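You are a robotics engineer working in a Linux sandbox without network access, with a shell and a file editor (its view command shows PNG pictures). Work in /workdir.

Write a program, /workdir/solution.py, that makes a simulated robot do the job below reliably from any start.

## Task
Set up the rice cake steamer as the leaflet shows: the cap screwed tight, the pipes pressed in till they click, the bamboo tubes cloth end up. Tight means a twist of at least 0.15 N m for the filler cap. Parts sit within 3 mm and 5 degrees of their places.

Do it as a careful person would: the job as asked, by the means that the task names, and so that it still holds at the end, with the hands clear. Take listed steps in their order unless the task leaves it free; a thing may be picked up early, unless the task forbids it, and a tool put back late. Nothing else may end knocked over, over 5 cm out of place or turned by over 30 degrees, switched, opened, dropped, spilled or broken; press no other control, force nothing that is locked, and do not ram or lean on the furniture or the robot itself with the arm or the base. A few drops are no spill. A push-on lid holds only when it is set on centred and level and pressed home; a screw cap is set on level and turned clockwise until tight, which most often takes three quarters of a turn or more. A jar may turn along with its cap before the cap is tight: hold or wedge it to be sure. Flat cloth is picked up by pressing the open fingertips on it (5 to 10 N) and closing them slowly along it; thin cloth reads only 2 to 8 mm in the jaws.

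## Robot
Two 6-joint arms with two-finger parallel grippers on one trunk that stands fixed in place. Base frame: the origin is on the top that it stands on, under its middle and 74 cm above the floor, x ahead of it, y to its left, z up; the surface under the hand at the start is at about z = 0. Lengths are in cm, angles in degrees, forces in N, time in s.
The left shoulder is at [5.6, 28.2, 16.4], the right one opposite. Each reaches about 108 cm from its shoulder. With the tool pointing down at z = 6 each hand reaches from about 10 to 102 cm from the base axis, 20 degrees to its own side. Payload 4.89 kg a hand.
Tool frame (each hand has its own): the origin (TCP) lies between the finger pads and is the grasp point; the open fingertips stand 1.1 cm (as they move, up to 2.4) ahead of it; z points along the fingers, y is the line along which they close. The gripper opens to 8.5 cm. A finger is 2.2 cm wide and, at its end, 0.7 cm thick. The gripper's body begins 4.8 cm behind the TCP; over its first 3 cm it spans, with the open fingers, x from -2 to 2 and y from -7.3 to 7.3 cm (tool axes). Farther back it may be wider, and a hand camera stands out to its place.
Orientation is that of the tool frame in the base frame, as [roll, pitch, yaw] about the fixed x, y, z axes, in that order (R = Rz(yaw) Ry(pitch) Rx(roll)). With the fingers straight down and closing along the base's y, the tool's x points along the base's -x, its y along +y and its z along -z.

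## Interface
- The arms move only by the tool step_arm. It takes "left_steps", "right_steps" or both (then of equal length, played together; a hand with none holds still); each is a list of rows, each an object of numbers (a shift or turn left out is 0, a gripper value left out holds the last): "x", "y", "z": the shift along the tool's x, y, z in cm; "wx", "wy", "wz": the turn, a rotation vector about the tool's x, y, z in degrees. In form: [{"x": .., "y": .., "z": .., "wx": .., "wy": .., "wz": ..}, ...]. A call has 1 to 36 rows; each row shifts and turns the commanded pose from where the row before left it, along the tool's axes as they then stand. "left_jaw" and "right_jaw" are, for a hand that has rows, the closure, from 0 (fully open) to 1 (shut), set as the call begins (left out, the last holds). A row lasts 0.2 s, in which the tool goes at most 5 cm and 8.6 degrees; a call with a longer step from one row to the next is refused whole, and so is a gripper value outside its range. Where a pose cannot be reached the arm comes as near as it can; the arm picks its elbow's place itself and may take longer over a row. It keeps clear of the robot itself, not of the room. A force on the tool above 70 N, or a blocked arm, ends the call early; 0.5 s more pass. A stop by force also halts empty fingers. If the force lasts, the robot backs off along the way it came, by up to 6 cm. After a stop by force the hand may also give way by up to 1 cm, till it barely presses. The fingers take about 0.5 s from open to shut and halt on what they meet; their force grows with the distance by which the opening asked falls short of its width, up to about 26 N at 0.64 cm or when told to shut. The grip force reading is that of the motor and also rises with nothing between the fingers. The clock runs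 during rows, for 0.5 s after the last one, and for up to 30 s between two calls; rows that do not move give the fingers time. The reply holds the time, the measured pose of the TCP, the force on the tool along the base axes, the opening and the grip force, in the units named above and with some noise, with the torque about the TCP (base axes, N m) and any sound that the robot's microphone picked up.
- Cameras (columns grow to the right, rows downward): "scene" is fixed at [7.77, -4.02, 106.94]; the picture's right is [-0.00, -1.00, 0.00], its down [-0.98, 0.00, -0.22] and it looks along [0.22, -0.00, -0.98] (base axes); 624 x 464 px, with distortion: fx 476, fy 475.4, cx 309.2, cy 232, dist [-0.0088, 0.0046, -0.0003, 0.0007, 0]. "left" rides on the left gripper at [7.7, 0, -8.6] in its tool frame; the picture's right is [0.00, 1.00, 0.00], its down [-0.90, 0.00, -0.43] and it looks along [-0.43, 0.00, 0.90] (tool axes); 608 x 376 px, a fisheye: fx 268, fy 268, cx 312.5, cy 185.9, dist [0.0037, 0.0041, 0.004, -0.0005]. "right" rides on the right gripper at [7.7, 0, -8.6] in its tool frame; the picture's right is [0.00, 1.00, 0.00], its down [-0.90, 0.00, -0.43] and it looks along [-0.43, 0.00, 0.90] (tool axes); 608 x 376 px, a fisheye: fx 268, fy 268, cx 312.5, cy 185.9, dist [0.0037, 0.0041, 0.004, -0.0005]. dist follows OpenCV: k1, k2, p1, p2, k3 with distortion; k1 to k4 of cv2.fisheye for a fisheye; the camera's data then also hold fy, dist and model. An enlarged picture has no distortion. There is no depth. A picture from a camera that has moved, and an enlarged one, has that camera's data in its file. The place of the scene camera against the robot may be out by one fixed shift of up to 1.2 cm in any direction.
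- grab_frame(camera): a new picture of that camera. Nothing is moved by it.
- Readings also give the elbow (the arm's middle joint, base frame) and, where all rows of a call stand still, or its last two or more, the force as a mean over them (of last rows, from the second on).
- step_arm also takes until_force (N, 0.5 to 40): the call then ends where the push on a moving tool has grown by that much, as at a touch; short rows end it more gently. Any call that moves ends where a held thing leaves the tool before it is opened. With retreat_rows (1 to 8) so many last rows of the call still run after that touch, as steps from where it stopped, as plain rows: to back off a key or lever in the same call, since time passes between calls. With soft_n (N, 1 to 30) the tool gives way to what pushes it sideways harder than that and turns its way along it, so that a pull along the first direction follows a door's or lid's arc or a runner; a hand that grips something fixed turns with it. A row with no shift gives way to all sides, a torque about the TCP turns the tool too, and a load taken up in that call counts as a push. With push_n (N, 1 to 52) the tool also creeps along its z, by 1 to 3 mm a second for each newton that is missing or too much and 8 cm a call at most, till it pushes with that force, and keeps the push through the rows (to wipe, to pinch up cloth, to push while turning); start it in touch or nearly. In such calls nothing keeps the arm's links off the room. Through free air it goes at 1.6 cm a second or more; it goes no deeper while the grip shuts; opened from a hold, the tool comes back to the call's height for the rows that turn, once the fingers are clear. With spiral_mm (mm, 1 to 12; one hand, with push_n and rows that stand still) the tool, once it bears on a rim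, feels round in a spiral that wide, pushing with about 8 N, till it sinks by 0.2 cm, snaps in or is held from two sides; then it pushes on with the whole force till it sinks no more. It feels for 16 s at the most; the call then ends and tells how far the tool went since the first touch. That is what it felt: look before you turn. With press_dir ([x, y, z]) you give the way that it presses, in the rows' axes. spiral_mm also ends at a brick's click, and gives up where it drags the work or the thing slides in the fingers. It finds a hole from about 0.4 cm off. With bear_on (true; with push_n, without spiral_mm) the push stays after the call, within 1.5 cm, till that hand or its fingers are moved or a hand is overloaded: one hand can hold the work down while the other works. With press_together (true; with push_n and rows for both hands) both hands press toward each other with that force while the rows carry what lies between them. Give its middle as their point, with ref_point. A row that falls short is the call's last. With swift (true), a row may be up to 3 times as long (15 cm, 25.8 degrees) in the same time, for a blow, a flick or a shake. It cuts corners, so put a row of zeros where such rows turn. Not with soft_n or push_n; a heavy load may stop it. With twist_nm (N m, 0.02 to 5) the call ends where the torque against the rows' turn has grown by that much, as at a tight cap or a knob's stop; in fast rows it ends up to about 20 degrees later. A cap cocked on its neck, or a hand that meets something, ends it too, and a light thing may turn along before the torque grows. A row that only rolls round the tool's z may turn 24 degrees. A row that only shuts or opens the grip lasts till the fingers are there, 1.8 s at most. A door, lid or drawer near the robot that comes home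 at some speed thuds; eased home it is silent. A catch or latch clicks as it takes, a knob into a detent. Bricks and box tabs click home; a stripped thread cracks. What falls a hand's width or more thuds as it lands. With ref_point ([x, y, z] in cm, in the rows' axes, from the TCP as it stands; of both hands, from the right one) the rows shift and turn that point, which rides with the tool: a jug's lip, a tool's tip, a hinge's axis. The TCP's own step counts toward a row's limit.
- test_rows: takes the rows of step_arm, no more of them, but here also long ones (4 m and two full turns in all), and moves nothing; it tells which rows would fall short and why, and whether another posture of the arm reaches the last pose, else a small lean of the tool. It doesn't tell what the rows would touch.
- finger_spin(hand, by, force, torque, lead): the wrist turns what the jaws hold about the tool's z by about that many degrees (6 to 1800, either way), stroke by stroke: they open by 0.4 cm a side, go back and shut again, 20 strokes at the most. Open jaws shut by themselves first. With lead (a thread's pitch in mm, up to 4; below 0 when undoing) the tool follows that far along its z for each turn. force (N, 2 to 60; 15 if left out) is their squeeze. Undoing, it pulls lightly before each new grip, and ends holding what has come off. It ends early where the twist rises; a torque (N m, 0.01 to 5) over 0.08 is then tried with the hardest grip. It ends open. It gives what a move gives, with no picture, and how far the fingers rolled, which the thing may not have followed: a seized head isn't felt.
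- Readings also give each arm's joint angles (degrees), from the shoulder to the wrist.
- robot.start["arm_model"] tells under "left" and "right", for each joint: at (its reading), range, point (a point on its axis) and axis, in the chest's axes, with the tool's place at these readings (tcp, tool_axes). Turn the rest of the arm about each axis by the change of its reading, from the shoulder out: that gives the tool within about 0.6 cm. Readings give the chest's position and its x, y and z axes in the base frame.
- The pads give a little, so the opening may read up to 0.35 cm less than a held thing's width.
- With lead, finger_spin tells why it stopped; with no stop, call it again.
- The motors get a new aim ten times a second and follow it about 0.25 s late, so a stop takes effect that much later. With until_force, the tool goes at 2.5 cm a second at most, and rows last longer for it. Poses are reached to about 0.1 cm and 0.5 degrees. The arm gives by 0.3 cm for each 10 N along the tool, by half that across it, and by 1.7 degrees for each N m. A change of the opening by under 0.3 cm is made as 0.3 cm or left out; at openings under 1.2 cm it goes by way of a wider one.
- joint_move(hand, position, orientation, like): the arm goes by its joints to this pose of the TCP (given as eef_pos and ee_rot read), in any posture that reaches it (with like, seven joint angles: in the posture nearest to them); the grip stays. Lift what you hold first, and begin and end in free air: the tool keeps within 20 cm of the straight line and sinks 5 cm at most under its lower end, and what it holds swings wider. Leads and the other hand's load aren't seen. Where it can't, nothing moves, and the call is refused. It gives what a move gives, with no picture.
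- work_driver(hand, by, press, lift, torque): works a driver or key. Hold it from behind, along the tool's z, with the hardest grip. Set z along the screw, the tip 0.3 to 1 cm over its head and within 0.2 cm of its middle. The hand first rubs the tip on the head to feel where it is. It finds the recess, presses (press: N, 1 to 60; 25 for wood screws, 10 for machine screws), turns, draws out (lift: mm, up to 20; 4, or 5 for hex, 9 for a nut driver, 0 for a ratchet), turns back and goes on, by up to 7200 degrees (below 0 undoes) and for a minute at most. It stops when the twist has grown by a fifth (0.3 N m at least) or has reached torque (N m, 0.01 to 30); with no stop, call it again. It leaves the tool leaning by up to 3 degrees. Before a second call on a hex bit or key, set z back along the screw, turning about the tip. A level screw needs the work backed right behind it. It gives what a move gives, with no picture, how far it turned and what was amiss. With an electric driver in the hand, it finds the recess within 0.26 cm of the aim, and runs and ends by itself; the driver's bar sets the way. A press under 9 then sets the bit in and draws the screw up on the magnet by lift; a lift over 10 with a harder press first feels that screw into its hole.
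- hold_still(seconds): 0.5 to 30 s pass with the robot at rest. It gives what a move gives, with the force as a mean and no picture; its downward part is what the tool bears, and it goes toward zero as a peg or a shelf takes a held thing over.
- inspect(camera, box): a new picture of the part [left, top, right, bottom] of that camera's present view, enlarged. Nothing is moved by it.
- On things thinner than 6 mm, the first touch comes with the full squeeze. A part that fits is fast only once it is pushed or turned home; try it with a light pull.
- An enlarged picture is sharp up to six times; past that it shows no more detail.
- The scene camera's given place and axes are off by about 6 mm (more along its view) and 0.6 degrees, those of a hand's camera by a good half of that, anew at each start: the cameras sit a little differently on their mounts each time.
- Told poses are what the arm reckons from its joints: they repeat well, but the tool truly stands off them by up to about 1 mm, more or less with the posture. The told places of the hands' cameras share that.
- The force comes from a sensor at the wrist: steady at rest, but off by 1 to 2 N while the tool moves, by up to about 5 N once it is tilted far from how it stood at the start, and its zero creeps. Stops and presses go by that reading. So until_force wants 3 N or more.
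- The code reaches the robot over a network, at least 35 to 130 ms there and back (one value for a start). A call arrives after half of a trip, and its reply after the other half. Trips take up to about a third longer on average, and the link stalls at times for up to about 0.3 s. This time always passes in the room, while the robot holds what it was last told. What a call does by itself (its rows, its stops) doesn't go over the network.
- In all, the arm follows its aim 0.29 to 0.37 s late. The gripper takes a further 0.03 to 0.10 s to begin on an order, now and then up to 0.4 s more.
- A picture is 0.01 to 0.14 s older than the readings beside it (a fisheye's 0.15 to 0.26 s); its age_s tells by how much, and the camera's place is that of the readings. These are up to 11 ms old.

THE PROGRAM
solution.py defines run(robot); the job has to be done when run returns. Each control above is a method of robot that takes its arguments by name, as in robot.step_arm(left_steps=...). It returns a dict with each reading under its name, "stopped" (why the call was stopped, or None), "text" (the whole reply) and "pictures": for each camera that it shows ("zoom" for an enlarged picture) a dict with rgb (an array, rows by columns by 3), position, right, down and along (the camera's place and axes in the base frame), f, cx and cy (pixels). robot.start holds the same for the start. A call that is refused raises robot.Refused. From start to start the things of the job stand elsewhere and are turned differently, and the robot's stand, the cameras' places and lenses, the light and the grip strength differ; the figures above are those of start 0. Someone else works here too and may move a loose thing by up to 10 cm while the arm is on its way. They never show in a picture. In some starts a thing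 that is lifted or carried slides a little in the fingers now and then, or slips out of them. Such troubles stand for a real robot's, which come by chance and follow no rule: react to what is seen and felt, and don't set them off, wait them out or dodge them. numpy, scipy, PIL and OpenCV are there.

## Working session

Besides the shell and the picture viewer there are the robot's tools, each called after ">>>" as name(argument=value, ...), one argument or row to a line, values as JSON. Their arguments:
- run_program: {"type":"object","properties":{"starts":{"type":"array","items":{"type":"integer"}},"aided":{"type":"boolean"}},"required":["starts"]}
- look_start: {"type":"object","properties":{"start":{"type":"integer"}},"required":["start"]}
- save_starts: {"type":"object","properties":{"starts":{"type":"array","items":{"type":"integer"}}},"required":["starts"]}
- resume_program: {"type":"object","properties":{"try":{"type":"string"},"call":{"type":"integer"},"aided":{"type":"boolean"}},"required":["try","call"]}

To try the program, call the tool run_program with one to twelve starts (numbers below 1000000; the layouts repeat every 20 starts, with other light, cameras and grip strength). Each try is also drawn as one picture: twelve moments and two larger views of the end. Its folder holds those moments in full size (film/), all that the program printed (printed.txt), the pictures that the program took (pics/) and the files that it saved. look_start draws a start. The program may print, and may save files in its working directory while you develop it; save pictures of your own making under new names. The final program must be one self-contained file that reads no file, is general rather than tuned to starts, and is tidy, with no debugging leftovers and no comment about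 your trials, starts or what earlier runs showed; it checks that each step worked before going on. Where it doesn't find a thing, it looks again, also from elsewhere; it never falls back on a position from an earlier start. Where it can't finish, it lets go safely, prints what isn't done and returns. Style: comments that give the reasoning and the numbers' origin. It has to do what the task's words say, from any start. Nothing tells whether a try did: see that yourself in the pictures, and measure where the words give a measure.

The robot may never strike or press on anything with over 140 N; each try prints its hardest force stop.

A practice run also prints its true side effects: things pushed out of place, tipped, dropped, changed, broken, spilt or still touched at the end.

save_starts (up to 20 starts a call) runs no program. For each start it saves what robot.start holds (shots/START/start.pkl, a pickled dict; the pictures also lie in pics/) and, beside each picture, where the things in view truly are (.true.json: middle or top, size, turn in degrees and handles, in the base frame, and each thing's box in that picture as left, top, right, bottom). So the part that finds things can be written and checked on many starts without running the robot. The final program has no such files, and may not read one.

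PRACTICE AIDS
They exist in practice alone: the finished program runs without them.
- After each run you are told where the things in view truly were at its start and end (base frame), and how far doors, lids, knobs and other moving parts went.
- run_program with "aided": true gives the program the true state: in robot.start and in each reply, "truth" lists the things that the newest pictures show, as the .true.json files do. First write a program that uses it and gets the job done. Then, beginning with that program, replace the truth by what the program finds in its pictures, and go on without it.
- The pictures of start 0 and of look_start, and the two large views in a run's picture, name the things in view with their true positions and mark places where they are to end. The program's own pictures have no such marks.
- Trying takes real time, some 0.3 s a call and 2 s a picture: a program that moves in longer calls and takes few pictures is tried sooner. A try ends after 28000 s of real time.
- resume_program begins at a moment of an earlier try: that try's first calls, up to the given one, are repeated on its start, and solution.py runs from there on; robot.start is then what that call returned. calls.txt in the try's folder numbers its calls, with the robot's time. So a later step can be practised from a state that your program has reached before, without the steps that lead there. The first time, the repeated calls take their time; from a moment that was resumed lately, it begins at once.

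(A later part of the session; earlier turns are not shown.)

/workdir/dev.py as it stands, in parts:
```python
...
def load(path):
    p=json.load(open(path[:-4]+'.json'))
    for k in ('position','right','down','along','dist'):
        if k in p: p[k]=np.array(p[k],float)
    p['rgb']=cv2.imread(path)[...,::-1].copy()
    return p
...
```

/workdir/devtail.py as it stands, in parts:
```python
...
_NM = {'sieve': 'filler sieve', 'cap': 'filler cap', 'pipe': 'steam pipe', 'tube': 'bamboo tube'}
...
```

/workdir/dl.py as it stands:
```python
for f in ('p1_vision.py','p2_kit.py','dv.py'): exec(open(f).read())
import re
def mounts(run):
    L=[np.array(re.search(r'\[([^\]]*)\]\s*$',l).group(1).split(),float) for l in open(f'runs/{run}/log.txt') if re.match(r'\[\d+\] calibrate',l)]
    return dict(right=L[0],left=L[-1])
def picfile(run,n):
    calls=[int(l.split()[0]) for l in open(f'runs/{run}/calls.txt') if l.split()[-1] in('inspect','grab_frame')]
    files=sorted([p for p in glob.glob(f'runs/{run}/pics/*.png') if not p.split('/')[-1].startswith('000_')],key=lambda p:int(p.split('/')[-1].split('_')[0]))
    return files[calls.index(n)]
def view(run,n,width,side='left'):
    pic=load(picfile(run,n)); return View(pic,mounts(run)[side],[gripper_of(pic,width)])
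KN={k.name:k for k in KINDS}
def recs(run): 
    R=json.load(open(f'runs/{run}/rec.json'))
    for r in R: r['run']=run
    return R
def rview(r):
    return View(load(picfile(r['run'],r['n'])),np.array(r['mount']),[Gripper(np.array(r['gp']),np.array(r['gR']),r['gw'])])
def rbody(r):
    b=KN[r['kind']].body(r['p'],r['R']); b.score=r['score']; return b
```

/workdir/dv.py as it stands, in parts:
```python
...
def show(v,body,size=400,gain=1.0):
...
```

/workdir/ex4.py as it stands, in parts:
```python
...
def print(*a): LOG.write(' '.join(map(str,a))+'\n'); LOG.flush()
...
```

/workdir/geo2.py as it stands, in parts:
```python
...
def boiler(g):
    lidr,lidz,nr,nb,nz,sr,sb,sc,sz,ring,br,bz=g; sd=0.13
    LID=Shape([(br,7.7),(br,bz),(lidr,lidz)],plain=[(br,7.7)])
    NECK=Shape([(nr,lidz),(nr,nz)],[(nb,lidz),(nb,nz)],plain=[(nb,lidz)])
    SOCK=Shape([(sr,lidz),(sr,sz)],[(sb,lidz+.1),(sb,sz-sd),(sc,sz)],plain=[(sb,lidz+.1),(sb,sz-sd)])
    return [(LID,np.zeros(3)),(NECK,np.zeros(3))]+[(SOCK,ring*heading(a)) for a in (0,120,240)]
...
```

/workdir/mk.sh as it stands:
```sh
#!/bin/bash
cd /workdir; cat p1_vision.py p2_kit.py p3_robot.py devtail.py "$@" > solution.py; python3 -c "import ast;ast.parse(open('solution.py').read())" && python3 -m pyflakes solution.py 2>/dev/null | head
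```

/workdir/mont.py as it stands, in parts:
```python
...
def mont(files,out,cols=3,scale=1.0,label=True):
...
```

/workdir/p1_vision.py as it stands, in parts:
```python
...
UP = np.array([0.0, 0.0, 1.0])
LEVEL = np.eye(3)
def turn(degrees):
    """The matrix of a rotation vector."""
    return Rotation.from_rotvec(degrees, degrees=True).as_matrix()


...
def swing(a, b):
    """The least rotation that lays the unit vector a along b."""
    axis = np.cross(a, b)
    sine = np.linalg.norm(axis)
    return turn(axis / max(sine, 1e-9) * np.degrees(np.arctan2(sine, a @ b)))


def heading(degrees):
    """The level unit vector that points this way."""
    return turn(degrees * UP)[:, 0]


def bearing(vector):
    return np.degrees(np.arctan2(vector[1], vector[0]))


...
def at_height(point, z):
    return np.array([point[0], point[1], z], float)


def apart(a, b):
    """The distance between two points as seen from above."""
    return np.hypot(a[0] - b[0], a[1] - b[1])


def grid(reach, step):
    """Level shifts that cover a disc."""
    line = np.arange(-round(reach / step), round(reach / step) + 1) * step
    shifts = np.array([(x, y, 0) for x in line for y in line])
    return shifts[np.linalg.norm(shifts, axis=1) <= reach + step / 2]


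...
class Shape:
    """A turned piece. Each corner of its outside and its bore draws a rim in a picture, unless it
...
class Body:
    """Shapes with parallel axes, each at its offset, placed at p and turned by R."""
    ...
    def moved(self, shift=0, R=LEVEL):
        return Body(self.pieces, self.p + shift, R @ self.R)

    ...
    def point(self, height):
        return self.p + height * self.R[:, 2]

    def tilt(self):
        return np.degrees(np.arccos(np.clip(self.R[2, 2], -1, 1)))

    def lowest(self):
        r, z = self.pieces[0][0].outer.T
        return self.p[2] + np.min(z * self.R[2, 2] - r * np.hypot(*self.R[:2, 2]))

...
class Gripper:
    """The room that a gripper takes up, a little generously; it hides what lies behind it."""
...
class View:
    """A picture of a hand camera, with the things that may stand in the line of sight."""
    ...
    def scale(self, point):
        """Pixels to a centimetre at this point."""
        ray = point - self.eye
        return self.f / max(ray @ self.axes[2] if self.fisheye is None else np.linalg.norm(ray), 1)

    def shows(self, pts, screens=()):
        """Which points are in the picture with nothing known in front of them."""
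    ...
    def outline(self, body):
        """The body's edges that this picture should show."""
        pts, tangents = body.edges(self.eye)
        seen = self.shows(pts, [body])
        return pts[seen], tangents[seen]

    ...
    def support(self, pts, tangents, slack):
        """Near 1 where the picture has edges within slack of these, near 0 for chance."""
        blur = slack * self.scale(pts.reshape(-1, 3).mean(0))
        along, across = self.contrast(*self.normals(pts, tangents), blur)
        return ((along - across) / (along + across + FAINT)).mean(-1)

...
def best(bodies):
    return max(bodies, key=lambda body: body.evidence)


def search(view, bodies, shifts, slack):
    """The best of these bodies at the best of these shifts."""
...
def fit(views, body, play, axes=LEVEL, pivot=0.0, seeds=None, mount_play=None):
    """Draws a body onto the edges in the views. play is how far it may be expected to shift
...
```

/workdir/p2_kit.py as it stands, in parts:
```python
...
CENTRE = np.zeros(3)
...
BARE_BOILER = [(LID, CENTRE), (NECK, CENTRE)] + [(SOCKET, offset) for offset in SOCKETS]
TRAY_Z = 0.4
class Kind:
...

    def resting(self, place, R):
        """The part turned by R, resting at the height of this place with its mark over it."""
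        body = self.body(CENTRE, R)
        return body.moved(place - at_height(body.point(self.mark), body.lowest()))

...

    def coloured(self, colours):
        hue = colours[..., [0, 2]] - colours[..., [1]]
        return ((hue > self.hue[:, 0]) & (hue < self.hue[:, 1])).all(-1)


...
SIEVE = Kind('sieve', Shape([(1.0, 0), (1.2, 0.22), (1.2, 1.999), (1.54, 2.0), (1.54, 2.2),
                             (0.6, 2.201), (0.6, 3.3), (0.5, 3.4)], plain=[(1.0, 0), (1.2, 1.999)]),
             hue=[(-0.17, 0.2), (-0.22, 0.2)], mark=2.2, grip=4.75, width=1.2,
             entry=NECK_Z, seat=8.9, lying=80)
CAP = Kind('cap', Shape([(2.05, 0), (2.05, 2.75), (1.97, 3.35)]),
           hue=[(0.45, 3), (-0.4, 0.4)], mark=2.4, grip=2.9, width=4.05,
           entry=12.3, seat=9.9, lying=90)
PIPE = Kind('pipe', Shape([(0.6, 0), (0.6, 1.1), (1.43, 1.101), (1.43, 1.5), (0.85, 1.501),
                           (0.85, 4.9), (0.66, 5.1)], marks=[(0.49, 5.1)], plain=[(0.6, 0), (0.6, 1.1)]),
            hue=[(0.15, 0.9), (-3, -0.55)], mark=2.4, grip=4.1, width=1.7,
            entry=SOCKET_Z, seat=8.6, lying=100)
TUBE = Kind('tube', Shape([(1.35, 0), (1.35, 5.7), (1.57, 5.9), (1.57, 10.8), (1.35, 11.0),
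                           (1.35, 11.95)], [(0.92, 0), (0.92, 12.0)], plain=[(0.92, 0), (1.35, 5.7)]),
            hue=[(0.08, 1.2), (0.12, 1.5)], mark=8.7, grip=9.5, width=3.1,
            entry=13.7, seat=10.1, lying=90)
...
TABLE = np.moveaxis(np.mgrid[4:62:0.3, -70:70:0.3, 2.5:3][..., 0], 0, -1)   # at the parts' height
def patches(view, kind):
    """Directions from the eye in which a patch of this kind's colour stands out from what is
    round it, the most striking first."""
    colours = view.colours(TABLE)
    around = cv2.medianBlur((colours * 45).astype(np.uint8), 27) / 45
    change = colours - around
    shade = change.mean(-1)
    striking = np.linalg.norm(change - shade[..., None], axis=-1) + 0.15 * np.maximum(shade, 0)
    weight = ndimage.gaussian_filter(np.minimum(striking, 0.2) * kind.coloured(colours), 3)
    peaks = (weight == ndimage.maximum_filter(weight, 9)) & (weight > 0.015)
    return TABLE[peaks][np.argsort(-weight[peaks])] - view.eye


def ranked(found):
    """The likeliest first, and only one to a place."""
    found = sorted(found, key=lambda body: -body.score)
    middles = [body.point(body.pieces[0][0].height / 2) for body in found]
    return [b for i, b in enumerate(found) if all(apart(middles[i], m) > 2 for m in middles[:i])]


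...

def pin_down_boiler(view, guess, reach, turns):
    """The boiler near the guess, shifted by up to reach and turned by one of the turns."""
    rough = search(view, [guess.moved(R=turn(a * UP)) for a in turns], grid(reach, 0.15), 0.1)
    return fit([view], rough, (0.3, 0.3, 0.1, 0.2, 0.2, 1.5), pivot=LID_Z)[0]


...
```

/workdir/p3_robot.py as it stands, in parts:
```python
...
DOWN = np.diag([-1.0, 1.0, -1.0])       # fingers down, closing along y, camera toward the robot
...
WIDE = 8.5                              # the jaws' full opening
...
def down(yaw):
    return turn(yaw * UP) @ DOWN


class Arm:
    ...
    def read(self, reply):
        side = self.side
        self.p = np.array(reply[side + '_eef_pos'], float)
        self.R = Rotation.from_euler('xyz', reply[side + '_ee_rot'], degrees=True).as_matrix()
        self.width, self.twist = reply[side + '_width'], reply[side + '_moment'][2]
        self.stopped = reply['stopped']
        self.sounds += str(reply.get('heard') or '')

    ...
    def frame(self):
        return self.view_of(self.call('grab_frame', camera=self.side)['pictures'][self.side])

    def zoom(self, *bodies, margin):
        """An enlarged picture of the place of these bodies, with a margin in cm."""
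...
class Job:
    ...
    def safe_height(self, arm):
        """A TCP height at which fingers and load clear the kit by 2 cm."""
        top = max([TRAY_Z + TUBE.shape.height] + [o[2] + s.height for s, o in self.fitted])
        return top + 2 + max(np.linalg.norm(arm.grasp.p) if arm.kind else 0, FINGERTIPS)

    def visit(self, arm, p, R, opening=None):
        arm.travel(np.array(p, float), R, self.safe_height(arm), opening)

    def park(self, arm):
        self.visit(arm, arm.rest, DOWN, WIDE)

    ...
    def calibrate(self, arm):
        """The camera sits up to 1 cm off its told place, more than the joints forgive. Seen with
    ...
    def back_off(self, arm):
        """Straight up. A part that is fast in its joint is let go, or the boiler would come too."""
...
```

>>> resume_program(
  try="019_start18",
  call=155,
  aided=true,
)

```text
start 18: the program ran to its end; ended at 350 s after 91 calls; force stops 0; side effects: none; picture: runs/024_start18/film.png
truly, at the start (base frame, cm): tin boiler middle [33.3, -3.3, 5.5], turned -98.0 degrees; bamboo tube middle [36.8, -24.5, 6.4], turned -87.0 degrees; bamboo tube middle [37.3, -33.0, 6.4], turned -87.0 degrees; bamboo tube middle [37.8, -41.5, 6.4], turned -87.0 degrees; filler sieve middle [31.6, 24.6, 2.1], turned -100.0 degrees; steam pipe middle [44.8, 35.9, 3.1], turned -100.0 degrees; steam pipe middle [43.3, 27.6, 3.1], turned -100.0 degrees; steam pipe middle [41.9, 19.2, 3.1], turned -100.0 degrees; filler cap middle [33.4, 34.4, 2.1], turned -100.0 degrees; steamer leaflet middle [65.6, -3.4, 13.3], turned -90.0 degrees; yellow t-shirt middle [51.0, 58.3, 2.6], its own corners (two of the hem, then the upper outer ends) [[47.5, 60.0, 0.2], [46.1, 58.1, 0.2], [50.9, 49.6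, 0.1], [42.3, 68.0, 0.1]], the middle of its top edge [52.0, 63.6, 0.2], 24% lying open; beige parts tray middle [39.4, 28.3, 0.8], turned -100.0 degrees; beige peg tray middle [37.3, -33.0, 1.1], turned -87.0 degrees
truly, at the end (base frame, cm): tin boiler middle [33.3, -3.3, 5.5], turned -98.0 degrees; bamboo tube middle [36.4, -14.7, 2.0], turned -24.0 degrees; bamboo tube middle [36.6, -31.5, 6.4], turned -86.0 degrees; bamboo tube middle [38.7, -19.5, 6.4], turned -75.0 degrees; filler sieve middle [31.6, 24.0, 2.1], turned -105.0 degrees; steam pipe middle [35.0, 43.1, 1.9], turned -154.0 degrees; steam pipe middle [43.3, 27.6, 3.1], turned -100.0 degrees; steam pipe middle [28.3, 23.5, 1.6], turned -147.0 degrees; filler cap middle [48.9, 8.1, 1.7], turned 109.0 degrees; beige peg tray middle [36.6, -31.4, 1.1], turned -87.0 degrees; beige parts tray middle [39.4, 28.3, 0.8], turned -100.0 degrees; yellow t-shirt middle [51.0, 58.3, 2.6], its own corners (two of the hem, then the upper outer ends) [[47.5, 60.0, 0.2], [46.1, 58.1, 0.2], [50.9, 49.6, 0.1], [42.3, 68.0, 0.1]], the middle of its top edge [52.0, 63.6, 0.2], 24% lying open
```

```bash
cd /workdir && python3 - <<'E'
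s=open('p2_kit.py').read()
a=s.index("    def resting(self"); b=s.index("    def coloured")
s=s[:a]+s[b:]
a=s.index("def ranked(found)"); b=s.index("def pin_down_boiler")
s=s[:a]+'''def resting(view, kind, spot, floor, R=LEVEL):
    """The part, turned by R and resting on a floor this high, with its mark seen at the spot."""
    body = kind.body(CENTRE, R)
    body = body.moved((floor - body.lowest()) * UP)
    mark, ray = body.point(kind.mark) - view.eye, spot - view.eye
    return body.moved(ray * mark[2] / ray[2] - mark)


def guesses(view, kind):
    """Places at which parts of this kind may stand, the likeliest first and one to a place."""
    found = [search(view, [resting(view, kind, spot, TRAY_Z)], grid(1.6, 0.2), 0.15)
             for spot in patches(view, kind)[:40]]
    found.sort(key=lambda body: -body.score)
    return [b for i, b in enumerate(found) if all(apart(b.p, other.p) > 2 for other in found[:i])]


def pin_down(view, guess, reach):
    """A part near the guess and turned as it is, fitted in a close picture."""
    rough = search(view, [guess], grid(reach, 0.12), 0.1)
    return fit([view], rough, (0.3, 0.3, 0.08, 0.5, 0.5, 1))[0]


def pin_down_fallen(view, kind, spot, floor, shifts):
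    """A part near this spot that may stand, lean on a rim or lie in any direction."""
    tips = [CENTRE] + [16 * heading(a) for a in range(0, 360, 45)]
    tips += [kind.lying * heading(a) for a in range(0, 360, 8)]
    rough = [search(view, [resting(view, kind, spot, floor, turn(tip))], shifts, 0.15) for tip in tips]
    found = []
    for guess in sorted(rough, key=lambda body: -body.score)[:5]:
        turned = [guess.turned(turn(guess.R @ tip), kind.mark) for tip in grid(8, 4)]
        guess = search(view, turned, grid(0.3, 0.1), 0.08)
        found.append(fit([view], guess, (0.3, 0.3, 0.3, 4, 4, 4), pivot=kind.mark)[0])
    return best(found)


'''+s[b:]
s=s.replace('''    """Directions from the eye in which a patch''','''    """Spots at which a patch''').replace("return TABLE[peaks][np.argsort(-weight[peaks])] - view.eye","return TABLE[peaks][np.argsort(-weight[peaks])]")
open('p2_kit.py','w').write(s)
E
cat > t_zoom.py <<'E'
exec(open('dl.py').read())
import time,sys,os
os.environ['OMP_NUM_THREADS']='1'; cv2.setNumThreads(1)
from multiprocessing import Pool
NM={'sieve':'filler sieve','cap':'filler cap','pipe':'steam pipe','tube':'bamboo tube'}
RUNS=['020_start3','021_start1','022_start4','023_start2','024_start18']
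DATA={r:pickle.load(open(f'runs/{r}/zooms.pkl','rb')) for r in RUNS}
def mk(d):
    v=View.__new__(View); v.rgb,v.f,v.centre,v.fisheye,v.eye,v.axes=[d[k] for k in ('rgb','f','centre','fisheye','eye','axes')]
    v.tensors={}; v.screens=[Gripper(*d['g']),Body(BARE_BOILER,*d['boiler'])]; return v
def one(a):
    r,i=a; d=DATA[r][0][i]; k=KN[d['kind']]; v=mk(d); t0=time.time()
    b=pin_down_fallen(v,k,d['p'],TRAY_Z,grid(2,0.2)); c=b.point(k.shape.height/2)
    T=sorted([t for t in DATA[r][1] if t['name']==NM[k.name]],key=lambda t:np.linalg.norm(c-t['centre']))[0]
    near=[t['tilt'] for t in DATA[r][1] if t['name']==NM[k.name] and apart(t['centre'],d['p'])<(5 if k is TUBE else 3)]
    ok=np.linalg.norm(c-T['centre'])<1.2
    return ok,near,f"{r} {i} {k.name} L{d['li']} #{d['j']} near{near} {'OK ' if ok else 'bad'} sc {b.score:.2f} ev {b.evidence:.0f} tilt {b.tilt():.0f} err {np.round(c-T['centre'],1) if ok else np.round(c)} {time.time()-t0:.1f}s",b.score,show(v,b,200)
if __name__=='__main__':
    kinds=sys.argv[1:]
    jobs=[(r,i) for k in kinds for r in RUNS for i,d in enumerate(DATA[r][0]) if d.get('kind')==k]
    ims=[]
    for ok,near,l,sc,im in Pool(2).map(one,jobs):
        if (near and not (ok and near==[0])) or (not ok and sc>0.42): print(l); ims.append(im)
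    mont(ims,'view/m.png',8)
E
time python3 t_zoom.py sieve
```

```text
020_start3 8 sieve L0 #5 near[80] OK  sc 0.28 ev 16 tilt 22 err [ 0.7 -0.8  0.5] 1.3s
020_start3 12 sieve L0 #9 near[] bad sc 0.50 ev 16 tilt 75 err [ 36. -22.   2.] 0.9s
020_start3 25 sieve L2 #1 near[] bad sc 0.44 ev 37 tilt 90 err [11. 61.  2.] 1.1s
020_start3 26 sieve L2 #2 near[] bad sc 0.59 ev 75 tilt 89 err [12. 63.  2.] 1.1s
020_start3 33 sieve L2 #9 near[80] bad sc 0.27 ev 14 tilt 18 err [26. 31.  2.] 1.2s
021_start1 23 sieve L2 #0 near[] bad sc 0.46 ev 47 tilt 90 err [ 7. 60.  2.] 1.1s
021_start1 26 sieve L2 #3 near[] bad sc 0.57 ev 66 tilt 90 err [12. 62.  2.] 1.1s
022_start4 6 sieve L0 #3 near[80] bad sc 0.39 ev 35 tilt 76 err [27. 11.  2.] 1.3s
022_start4 12 sieve L0 #9 near[] bad sc 0.43 ev 12 tilt 20 err [30. -1.  2.] 1.0s
022_start4 23 sieve L2 #0 near[] bad sc 0.45 ev 45 tilt 90 err [11. 62.  2.] 1.1s
022_start4 25 sieve L2 #2 near[] bad sc 0.59 ev 70 tilt 89 err [12. 65.  2.] 1.2s
022_start4 27 sieve L2 #4 near[] bad sc 0.43 ev 36 tilt 91 err [12. 62.  2.] 1.1s
022_start4 29 sieve L2 #6 near[80] OK  sc 0.22 ev 5 tilt 21 err [ 0.2 -1.1  0.3] 1.3s
022_start4 32 sieve L2 #9 near[] bad sc 0.46 ev 47 tilt 89 err [ 9. 53.  2.] 1.1s
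023_start2 17 sieve L2 #0 near[] bad sc 0.43 ev 42 tilt 89 err [13. 65.  2.] 1.0s
023_start2 18 sieve L2 #1 near[] bad sc 0.54 ev 61 tilt 90 err [14. 69.  2.] 1.1s
024_start18 25 sieve L2 #0 near[] bad sc 0.44 ev 44 tilt 90 err [13. 63.  2.] 1.0s
024_start18 29 sieve L2 #4 near[] bad sc 0.58 ev 69 tilt 90 err [14. 66.  2.] 1.1s
real	0m57.689s
user	1m51.070s
sys	0m1.147s
```

```bash
cd /workdir && python3 - <<'E'
exec(open('t_zoom.py').read().split("if __name__")[0])
ims=[]
for r,i in (('020_start3',8),('020_start3',33),('022_start4',6),('022_start4',29)):
    d=DATA[r][0][i]; v=mk(d); print(v.rgb.shape, v.scale(d['p']))
    T=[t for t in DATA[r][1] if t['name']=='filler sieve'][0]; print(T)
    B=[]
    for a in range(0,360,4):
        b=SIEVE.body(CENTRE,turn(80*heading(a))); b=b.moved(T['centre']-b.point(1.7)); B.append(b)
    b=search(v,B,grid(0.6,0.1),0.06); b=fit([v],b,(0.3,0.3,0.3,4,4,4),pivot=2)[0]
    print(b.score,b.evidence,b.tilt(),bearing(b.R[:,2]),b.point(1.7)-T['centre'],b.lowest())
    ims+= [cv2.resize(v.rgb[...,::-1],(400,400)),show(v,b,400)]
mont(ims,'view/m.png',4)
E
```

```text
(608, 608, 3) 52.099845542495906
{'name': 'filler sieve', 'centre': [25.4, 32.3, 1.9], 'size': [3.0, 3.0, 3.4], 'yaw': 45.0, 'tilt': 80, 'foot_top_z': [-0.3, 4.0]}
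0.14113818791956584 -9.18244268454773 82.2235514312536 36.91590253777969 [-0.062  0.071  0.015] 0.43001749921097154
(608, 608, 3) 41.98410498037494
{'name': 'filler sieve', 'centre': [25.4, 32.3, 1.9], 'size': [3.0, 3.0, 3.4], 'yaw': 45.0, 'tilt': 80, 'foot_top_z': [-0.3, 4.0]}
0.5236006004668721 49.18729127096455 79.06625444158796 132.41455829368763 [-0.148  0.034  0.082] 0.5233345773522089
(608, 608, 3) 54.94533232058991
{'name': 'filler sieve', 'centre': [28.8, 12.7, 1.9], 'size': [3.0, 3.0, 3.4], 'yaw': -98.0, 'tilt': 80, 'foot_top_z': [0.0, 3.7]}
0.48681743090617197 55.355764164891184 80.31235006001211 77.59978228518548 [-0.069  0.055  0.007] 0.4394971254275071
(608, 608, 3) 57.92978449179638
{'name': 'filler sieve', 'centre': [28.8, 12.7, 1.9], 'size': [3.0, 3.0, 3.4], 'yaw': -98.0, 'tilt': 80, 'foot_top_z': [0.0, 3.7]}
0.36025359403779145 24.999560669895462 78.83303557363404 77.4435146676301 [ 0.246 -0.044  0.271] 0.7071377692987155
```

View /workdir/view/m.png

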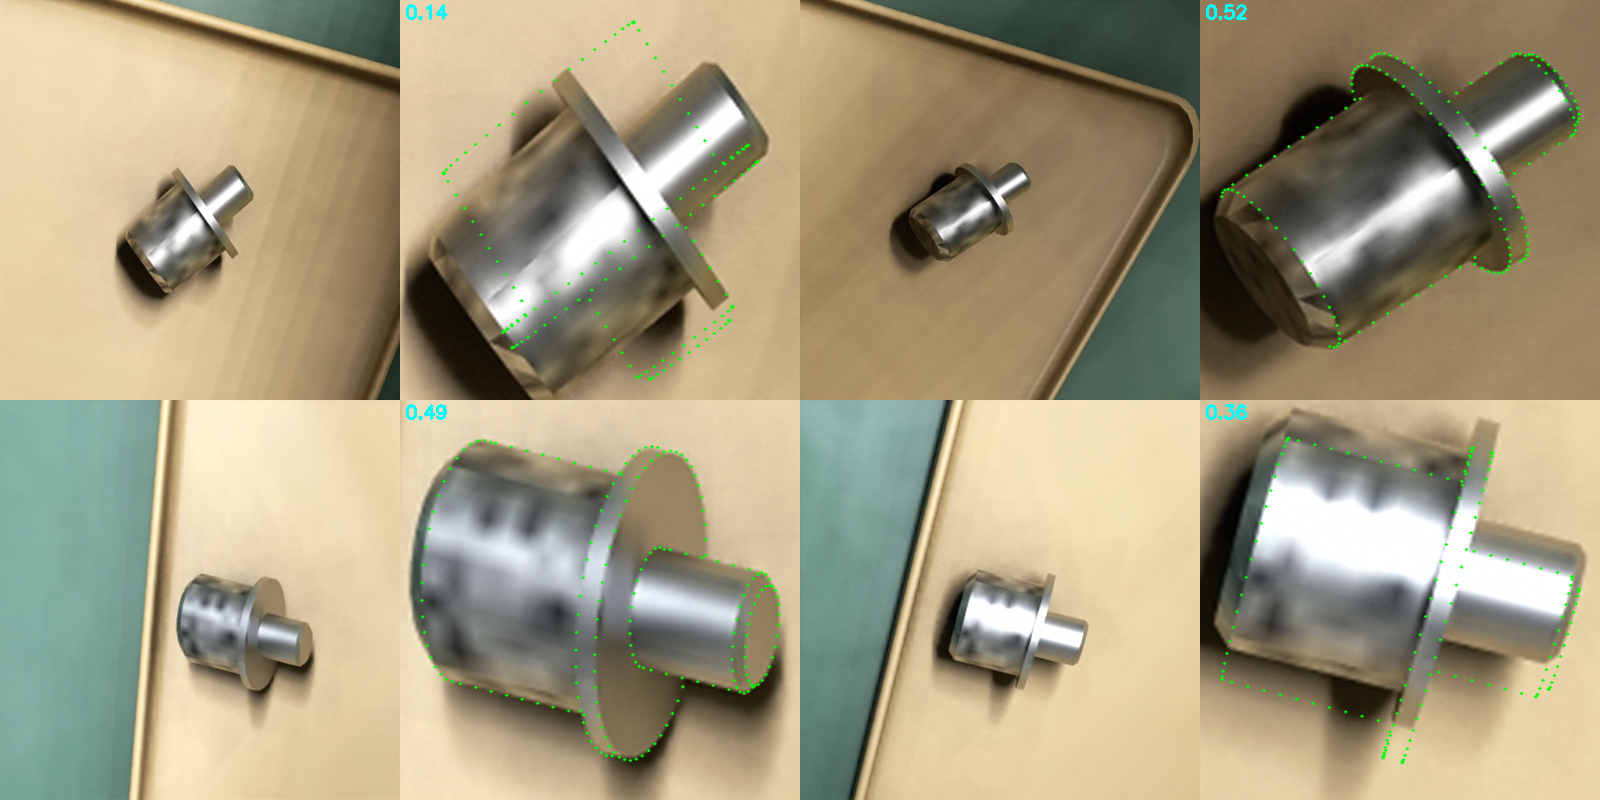

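```bash
cd /workdir && python3 - <<'E'
exec(open('t_zoom.py').read().split("if __name__")[0])
for r,i,h in (('020_start3',8,132),('020_start3',33,132),('022_start4',6,78),('022_start4',29,78)):
    d=DATA[r][0][i]; v=mk(d)
    T=[t for t in DATA[r][1] if t['name']=='filler sieve'][0]
    b=SIEVE.body(CENTRE,swing(UP,turn(80*heading(h+90))[:,2])); b=b.moved(T['centre']-b.point(1.7))
    b=search(v,[b],grid(0.4,0.05),0.04); b=fit([v],b,(0.3,0.3,0.1,4,4,4),pivot=2)[0]
    P,Tn=v.outline(b); print(r,i,round(b.score,2),len(P),[round(v.support(P,Tn,s),2) for s in (0.03,0.05,0.07,0.1,0.15)], b.point(2.2)-resting(v,SIEVE,d['p'],TRAY_Z,b.R).point(2.2))
    for sl,step,da in ((0.05,0.1,5),(0.07,0.12,6),(0.07,0.15,8),(0.1,0.15,8)):
        t0=time.time()
        tips = [CENTRE] + [16 * heading(a) for a in range(0, 360, 45)]+[80 * heading(a) for a in range(0, 360, da)]
        R=sorted([search(v,[resting(v,SIEVE,d['p'],TRAY_Z,turn(t))],grid(2,step),sl) for t in tips],key=lambda b:-b.score)
        good=[j for j,q in enumerate(R) if q.R[:,2]@b.R[:,2]>0.98 and np.linalg.norm(q.p-b.p)<0.5]
        print('   ',sl,step,da,good[:3],[round(R[j].score,2) for j in good[:1]],round(R[0].score,2),f'{time.time()-t0:.1f}s')
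E
```

```text
020_start3 8 0.38 155 [np.float64(0.38), np.float64(0.33), np.float64(0.27), np.float64(0.17), np.float64(0.04)] [-0.281  0.606  0.077]
    0.05 0.1 5 [1, 8, 21] [np.float64(0.28)] 0.3 2.9s
    0.07 0.12 6 [8, 22] [np.float64(0.24)] 0.32 1.6s
    0.07 0.15 8 [13, 19] [np.float64(0.22)] 0.3 0.8s
    0.1 0.15 8 [29, 30] [np.float64(0.15)] 0.33 0.9s
020_start3 33 0.53 153 [np.float64(0.53), np.float64(0.5), np.float64(0.45), np.float64(0.39), np.float64(0.25)] [-0.41   0.689  0.053]
    0.05 0.1 5 [0, 1, 29] [np.float64(0.4)] 0.4 2.7s
    0.07 0.12 6 [0, 13, 15] [np.float64(0.42)] 0.42 1.5s
    0.07 0.15 8 [0, 11, 26] [np.float64(0.38)] 0.38 0.8s
    0.1 0.15 8 [1, 14, 29] [np.float64(0.36)] 0.37 0.8s
022_start4 6 0.48 192 [np.float64(0.48), np.float64(0.43), np.float64(0.33), np.float64(0.25), np.float64(0.17)] [0.498 1.456 0.012]
    0.05 0.1 5 [0, 1, 5] [np.float64(0.34)] 0.34 2.6s
    0.07 0.12 6 [0, 3, 13] [np.float64(0.33)] 0.33 1.7s
    0.07 0.15 8 [0, 15, 22] [np.float64(0.31)] 0.31 0.9s
    0.1 0.15 8 [4, 19, 36] [np.float64(0.24)] 0.27 0.9s
022_start4 29 0.37 156 [np.float64(0.37), np.float64(0.3), np.float64(0.26), np.float64(0.18), np.float64(0.12)] [0.507 1.253 0.063]
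    0.05 0.1 5 [] [] 0.35 3.0s
    0.07 0.12 6 [] [] 0.33 1.8s
    0.07 0.15 8 [] [] 0.32 1.0s
    0.1 0.15 8 [] [] 0.3 1.0s
```

```bash
cd /workdir && cat > ex8.py <<'E'
import pickle
def _fresh(robot):
    st = robot.hold_still(seconds=0.5); st['pictures'] = {s: robot.grab_frame(camera=s)['pictures'][s] for s in ('left', 'right')}
    robot.start = st
def _run(robot):
    _fresh(robot)
    job = Job(robot); L, R = job.left, job.right
    job.calibrate(R); job.park(R); job.calibrate(L)
    out = []
    def pack(v): return dict(rgb=v.rgb, f=v.f, centre=v.centre, fisheye=v.fisheye, eye=v.eye, axes=v.axes, g=(v.screens[0].p, v.screens[0].R, v.screens[0].width), boiler=(job.boiler.p, job.boiler.R))
    truth = {}
    for arm, kinds in ((L, (SIEVE, CAP, PIPE)), (R, (TUBE,))):
        job.visit(arm, arm.lookouts[0], DOWN, WIDE); v = arm.frame(); v.screens.append(job.boiler)
        for t in _T['truth']: truth[tuple(t['centre'])] = t
        for kind in kinds:
            P = patches(v, kind)
            P = P[v.shows(P) & (P[:, 0] < job.boiler.p[0] + 16) & (P[:, 0] > 12) & (np.abs(P[:, 1] - arm.p[1]) < 32)]
            false = 0
            for j, p in enumerate(P[:12]):
                near = [t for t in truth.values() if t['name'] == _NM[kind.name] and apart(t['centre'], p) < (5 if kind is TUBE else 3)]
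                if near and near[0]['tilt'] == 0 and kind in (PIPE, TUBE): continue
                if not near:
                    false += 1
                    if false > (3 if kind in (SIEVE, PIPE) else 0): continue
                m = max(kind.mark, kind.shape.height - kind.mark) + 2.5
                try:
                    vs = []
                    for yaw in (0, -70, 70):
                        job.visit(arm, at_height(p, job.safe_height(arm)), down(yaw), WIDE)
                        vs.append(pack(arm.zoom(Body([(Shape([(0.1, 0)]), CENTRE)], p), margin=m)))
                    out.append(dict(views=vs, kind=kind.name, j=j, p=p))
                except Trouble as t: print(t, p); job.back_off(arm)
        job.park(arm)
    pickle.dump((out, list(truth.values())), open('close.pkl', 'wb'))
E
./mk.sh ex8.py
```

```text
(no output)
```

>>> resume_program(
  try="019_start3",
  call=151,
  aided=true,
)

```text
start 3: the program ran to its end; ended at 431 s after 80 calls; force stops 0; side effects: none; picture: runs/025_start3/film.png
truly, at the start (base frame, cm): tin boiler middle [32.5, -8.0, 5.5], turned -86.0 degrees; bamboo tube middle [32.5, -29.8, 6.4], turned -88.0 degrees; bamboo tube middle [32.8, -38.3, 6.4], turned -88.0 degrees; bamboo tube middle [33.1, -46.8, 6.4], turned -88.0 degrees; filler sieve middle [26.6, 20.3, 2.1], turned -103.0 degrees; steam pipe middle [40.4, 30.9, 3.1], turned -103.0 degrees; steam pipe middle [38.4, 22.6, 3.1], turned -103.0 degrees; steam pipe middle [36.5, 14.4, 3.1], turned -103.0 degrees; filler cap middle [28.9, 30.0, 2.1], turned -103.0 degrees; steamer leaflet middle [60.7, -9.5, 13.3], turned -90.0 degrees; yellow t-shirt middle [46.0, 53.3, 2.6], its own corners (two of the hem, then the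 upper outer ends) [[42.5, 55.0, 0.2], [41.1, 53.1, 0.2], [45.9, 44.6, 0.1], [37.3, 63.0, 0.1]], the middle of its top edge [47.0, 58.6, 0.2], 24% lying open
truly, at the end (base frame, cm): tin boiler middle [32.5, -8.0, 5.5], turned -86.0 degrees; bamboo tube middle [32.4, -29.8, 6.4], turned -76.0 degrees; bamboo tube middle [25.8, -35.4, 1.9], turned -45.0 degrees; bamboo tube middle [-3.9, -21.9, 1.5], turned -2.0 degrees; filler sieve middle [25.4, 32.3, 1.9], turned 45.0 degrees; steam pipe middle [29.4, 13.5, 1.6], turned 151.0 degrees; steam pipe middle [13.2, -21.3, 1.2], turned 80.0 degrees; steam pipe middle [36.5, 14.4, 3.1], turned -103.0 degrees; filler cap middle [32.0, 10.9, 2.6], turned -85.0 degrees; beige peg tray middle [32.8, -38.3, 1.1], turned -88.0 degrees; yellow t-shirt middle [46.0, 53.3, 2.6], its own corners (two of the hem, then the upper outer ends) [[42.5, 55.0, 0.2], [41.1, 53.1, 0.2], [45.9, 44.6, 0.1], [37.3, 63.0, 0.1]], the middle of its top edge [47.0, 58.6, 0.2], 24% lying open; beige parts tray middle [34.5, 23.5, 0.8], turned -103.0 degrees
the left hand fell short of [17. 52. 17.] [17.2 52.4  2.5]
the left hand fell short of [ 13. -20.  17.] [ 12.7 -19.9   2.5]
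the left hand fell short of [24. 39. 17.] [23.5 39.2  2.5]
the right hand fell short of [ 24. -37.  17.] [ 24.1 -37.    2.5]
```

>>> resume_program(
  try="019_start4",
  call=155,
  aided=true,
)

```text
start 4: the program ran to its end; ended at 437 s after 64 calls; force stops 0; side effects: none; picture: runs/026_start4/film.png
truly, at the start (base frame, cm): tin boiler middle [28.9, -8.9, 5.5], turned -88.0 degrees; bamboo tube middle [29.7, -31.9, 6.4], turned -79.0 degrees; bamboo tube middle [31.3, -40.2, 6.4], turned -79.0 degrees; bamboo tube middle [32.8, -48.6, 6.4], turned -79.0 degrees; filler sieve middle [28.1, 18.8, 2.1], turned -102.0 degrees; steam pipe middle [41.7, 29.7, 3.1], turned -102.0 degrees; steam pipe middle [39.9, 21.4, 3.1], turned -102.0 degrees; steam pipe middle [38.2, 13.1, 3.1], turned -102.0 degrees; filler cap middle [30.2, 28.6, 2.1], turned -102.0 degrees; steamer leaflet middle [60.6, -8.4, 13.3], turned -90.0 degrees; beige peg tray middle [31.3, -40.2, 1.1], turned -79.0 degrees; yellow t-shirt middle [46.0, 53.3, 2.6], its own corners (two of the hem, then the upper outer ends) [[42.5, 55.0, 0.2], [41.1, 53.1, 0.2], [45.9, 44.6, 0.1], [37.3, 63.0, 0.1]], the middle of its top edge [47.0, 58.6, 0.2], 24% lying open; beige parts tray middle [36.0, 22.2, 0.8], turned -102.0 degrees
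truly, at the end (base frame, cm): tin boiler middle [28.9, -8.9, 5.5], turned -88.0 degrees; bamboo tube middle [29.7, -31.9, 6.4], turned -79.0 degrees; bamboo tube middle [8.5, 9.9, 1.5], turned 53.0 degrees; bamboo tube middle [33.6, -33.9, 6.4], turned -64.0 degrees; filler sieve middle [28.8, 12.7, 1.9], turned -98.0 degrees; steam pipe middle [43.0, -5.0, 1.2], turned -9.0 degrees; steam pipe middle [38.7, -0.4, 1.2], turned -43.0 degrees; steam pipe middle [38.2, 13.1, 3.1], turned -102.0 degrees; filler cap middle [29.0, -2.4, 10.2], turned -102.0 degrees; beige peg tray middle [31.3, -40.2, 1.1], turned -79.0 degrees; yellow t-shirt middle [46.0, 53.3, 2.6], its own corners (two of the hem, then the upper outer ends) [[42.5, 55.0, 0.2], [41.1, 53.1, 0.2], [45.9, 44.6, 0.1], [37.3, 63.0, 0.1]], the middle of its top edge [47.0, 58.6, 0.2], 24% lying open; beige parts tray middle [36.0, 22.2, 0.8], turned -102.0 degrees
the left hand fell short of [17. 52. 17.] [17.2 52.4  2.5]
```

>>> resume_program(
  try="019_start18",
  call=155,
  aided=true,
)

```text
start 18: the program ran to its end; ended at 456 s after 96 calls; force stops 0; side effects: none; picture: runs/027_start18/film.png
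truly, at the start (base frame, cm): tin boiler middle [33.3, -3.3, 5.5], turned -98.0 degrees; bamboo tube middle [36.8, -24.5, 6.4], turned -87.0 degrees; bamboo tube middle [37.3, -33.0, 6.4], turned -87.0 degrees; bamboo tube middle [37.8, -41.5, 6.4], turned -87.0 degrees; filler sieve middle [31.6, 24.6, 2.1], turned -100.0 degrees; steam pipe middle [44.8, 35.9, 3.1], turned -100.0 degrees; steam pipe middle [43.3, 27.6, 3.1], turned -100.0 degrees; steam pipe middle [41.9, 19.2, 3.1], turned -100.0 degrees; filler cap middle [33.4, 34.4, 2.1], turned -100.0 degrees; steamer leaflet middle [65.6, -3.4, 13.3], turned -90.0 degrees; yellow t-shirt middle [51.0, 58.3, 2.6], its own corners (two of the hem, then the upper outer ends) [[47.5, 60.0, 0.2], [46.1, 58.1, 0.2], [50.9, 49.6, 0.1], [42.3, 68.0, 0.1]], the middle of its top edge [52.0, 63.6, 0.2], 24% lying open; beige parts tray middle [39.4, 28.3, 0.8], turned -100.0 degrees; beige peg tray middle [37.3, -33.0, 1.1], turned -87.0 degrees
truly, at the end (base frame, cm): tin boiler middle [33.3, -3.3, 5.5], turned -98.0 degrees; bamboo tube middle [36.4, -14.7, 2.0], turned -24.0 degrees; bamboo tube middle [36.6, -31.5, 6.4], turned -86.0 degrees; bamboo tube middle [38.7, -19.5, 6.4], turned -75.0 degrees; filler sieve middle [31.6, 24.0, 2.1], turned -105.0 degrees; steam pipe middle [35.0, 43.1, 1.9], turned -154.0 degrees; steam pipe middle [43.3, 27.6, 3.1], turned -100.0 degrees; steam pipe middle [28.3, 23.5, 1.6], turned -147.0 degrees; filler cap middle [48.9, 8.1, 1.7], turned 109.0 degrees; beige peg tray middle [36.6, -31.4, 1.1], turned -87.0 degrees; beige parts tray middle [39.4, 28.3, 0.8], turned -100.0 degrees; yellow t-shirt middle [51.0, 58.3, 2.6], its own corners (two of the hem, then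 the upper outer ends) [[47.5, 60.0, 0.2], [46.1, 58.1, 0.2], [50.9, 49.6, 0.1], [42.3, 68.0, 0.1]], the middle of its top edge [52.0, 63.6, 0.2], 24% lying open
the left hand fell short of [16. 29. 17.] [15.7 29.   2.5]
```

```bash
cd /workdir && grep -a -B3 "TROUBLE\|fell" runs/025_start3/log.txt | cut -c1-330 | head; grep -a "step" runs/025_start3/log.txt | grep -a "\['" | cut -c1-400 | head -20; python3 - <<'E'
import pickle,numpy as np
for s in (0,3,4,18,2):
    st=pickle.load(open(f'shots/{s}/start.pkl','rb'))
    am=st['arm_model']; print(s, st.get('chest position'), [ (np.round(j['point'],1).tolist()) for j in am['left']['joints']] if 'joints' in am['left'] else am['left'])
E
```

```text
0 [0.0, -0.0, 16.41] {'at': [1.63, 1.31, 0.0, 88.82, 90.12, 90.1, 1.6], 'range': [[-170.0, 170.0], [-95.0, 112.0], [0.0, 0.0], [2.0, 164.0], [-66.0, 273.0], [-170.0, 170.0], [-175.0, 175.0]], 'point': [[6.0, 42.0, 0.0], [5.61, 28.21, 0.0], [5.61, 28.21, 0.0], [6.95, 41.27, 42.49], [46.14, 40.16, 42.4], [45.78, 27.47, 42.4], [55.77, 27.2, 32.4]], 'axis': [[0.0, 0.0, -1.0], [0.0284, 0.9996, 0.0], [0.0, 0.0, 0.0], [0.0284, 0.9996, 0.0], [-0.0284, -0.9996, 0.0], [0.9996, -0.0284, -0.0002], [0.0002, -0.0017, 1.0]], 'slides': [False, False, False, False, False, False, False], 'tcp': [55.77, 27.22, 18.2], 'tool_axes': [[-1.0, 0.0005, 0.0002], [0.0005, 1.0, 0.0017], [-0.0002, 0.0017, -1.0]]}
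3 [0.0, 0.01, 16.39] {'at': [-7.68, 3.55, 0.0, 81.21, 84.73, 90.01, -7.69], 'range': [[-170.0, 170.0], [-95.0, 112.0], [0.0, 0.0], [2.0, 164.0], [-66.0, 273.0], [-170.0, 170.0], [-175.0, 175.0]], 'point': [[6.0, 42.0, 0.0], [7.85, 28.32, 0.0], [7.85, 28.32, 0.0], [8.7, 41.66, 42.42], [47.39, 46.88, 46.0], [49.09, 34.29, 46.0], [58.99, 35.63, 35.99]], 'axis': [[0.0, 0.0, -1.0], [-0.1337, 0.991, 0.0], [0.0, 0.0, 0.0], [-0.1337, 0.991, 0.0], [0.1337, -0.991, 0.0], [0.991, 0.1337, -0.0006], [0.0006, -0.0001, 1.0]], 'slides': [False, False, False, False, False, False, False], 'tcp': [58.98, 35.63, 21.79], 'tool_axes': [[-1.0, 0.0001, 0.0006], [0.0001, 1.0, 0.0001], [-0.0006, 0.0001, -1.0]]}
4 [-0.0, -0.02, 16.39] {'at': [-2.35, 2.79, 0.0, 84.08, 86.89, 89.97, -2.34], 'range': [[-170.0, 170.0], [-95.0, 112.0], [0.0, 0.0], [2.0, 164.0], [-66.0, 273.0], [-170.0, 170.0], [-175.0, 175.0]], 'point': [[6.0, 42.0, 0.0], [6.57, 28.21, 0.0], [6.57, 28.21, 0.0], [8.09, 41.39, 42.45], [47.2, 42.99, 44.6], [47.72, 30.3, 44.6], [57.72, 30.71, 34.6]], 'axis': [[0.0, 0.0, -1.0], [-0.041, 0.9992, 0.0], [0.0, 0.0, 0.0], [-0.041, 0.9992, 0.0], [0.041, -0.9992, 0.0], [0.9992, 0.041, 0.0005], [-0.0005, 0.0004, 1.0]], 'slides': [False, False, False, False, False, False, False], 'tcp': [57.73, 30.7, 20.4], 'tool_axes': [[-1.0, -0.0002, -0.0005], [-0.0002, 1.0, -0.0004], [0.0005, -0.0004, -1.0]]}
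18 [0.0, -0.01, 16.39] {'at': [-12.53, -6.99, 0.0, 98.53, 91.51, 89.98, -12.47], 'range': [[-170.0, 170.0], [-95.0, 112.0], [0.0, 0.0], [2.0, 164.0], [-66.0, 273.0], [-170.0, 170.0], [-175.0, 175.0]], 'point': [[6.0, 42.0, 0.0], [8.99, 28.53, 0.0], [8.99, 28.53, 0.0], [1.1, 40.19, 42.19], [39.35, 48.69, 41.14], [42.11, 36.3, 41.14], [51.87, 38.46, 31.13]], 'axis': [[0.0, 0.0, -1.0], [-0.2169, 0.9762, 0.0], [0.0, 0.0, 0.0], [-0.2169, 0.9762, 0.0], [0.2169, -0.9762, 0.0], [0.9762, 0.2169, -0.0005], [0.0004, 0.0005, 1.0]], 'slides': [False, False, False, False, False, False, False], 'tcp': [51.86, 38.45, 16.93], 'tool_axes': [[-1.0, -0.001, 0.0004], [-0.001, 1.0, -0.0005], [-0.0004, -0.0005, -1.0]]}
2 [-0.02, 0.02, 16.4] {'at': [-19.52, -5.92, 0.0, 105.61, 99.74, 90.0, -19.52], 'range': [[-170.0, 170.0], [-95.0, 112.0], [0.0, 0.0], [2.0, 164.0], [-66.0, 273.0], [-170.0, 170.0], [-175.0, 175.0]], 'point': [[6.0, 42.0, 0.0], [10.61, 28.99, 0.0], [10.61, 28.99, 0.0], [2.11, 39.88, 42.28], [38.52, 52.79, 35.68], [42.77, 40.82, 35.68], [52.2, 44.16, 25.69]], 'axis': [[0.0, 0.0, -1.0], [-0.3342, 0.9425, 0.0], [0.0, 0.0, 0.0], [-0.3342, 0.9425, 0.0], [0.3342, -0.9425, 0.0], [0.9425, 0.3342, 0.0009], [-0.0008, -0.0002, 1.0]], 'slides': [False, False, False, False, False, False, False], 'tcp': [52.21, 44.17, 11.48], 'tool_axes': [[-1.0, -0.0001, -0.0008], [-0.0001, 1.0, 0.0002], [0.0008, 0.0002, -1.0]]}
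```

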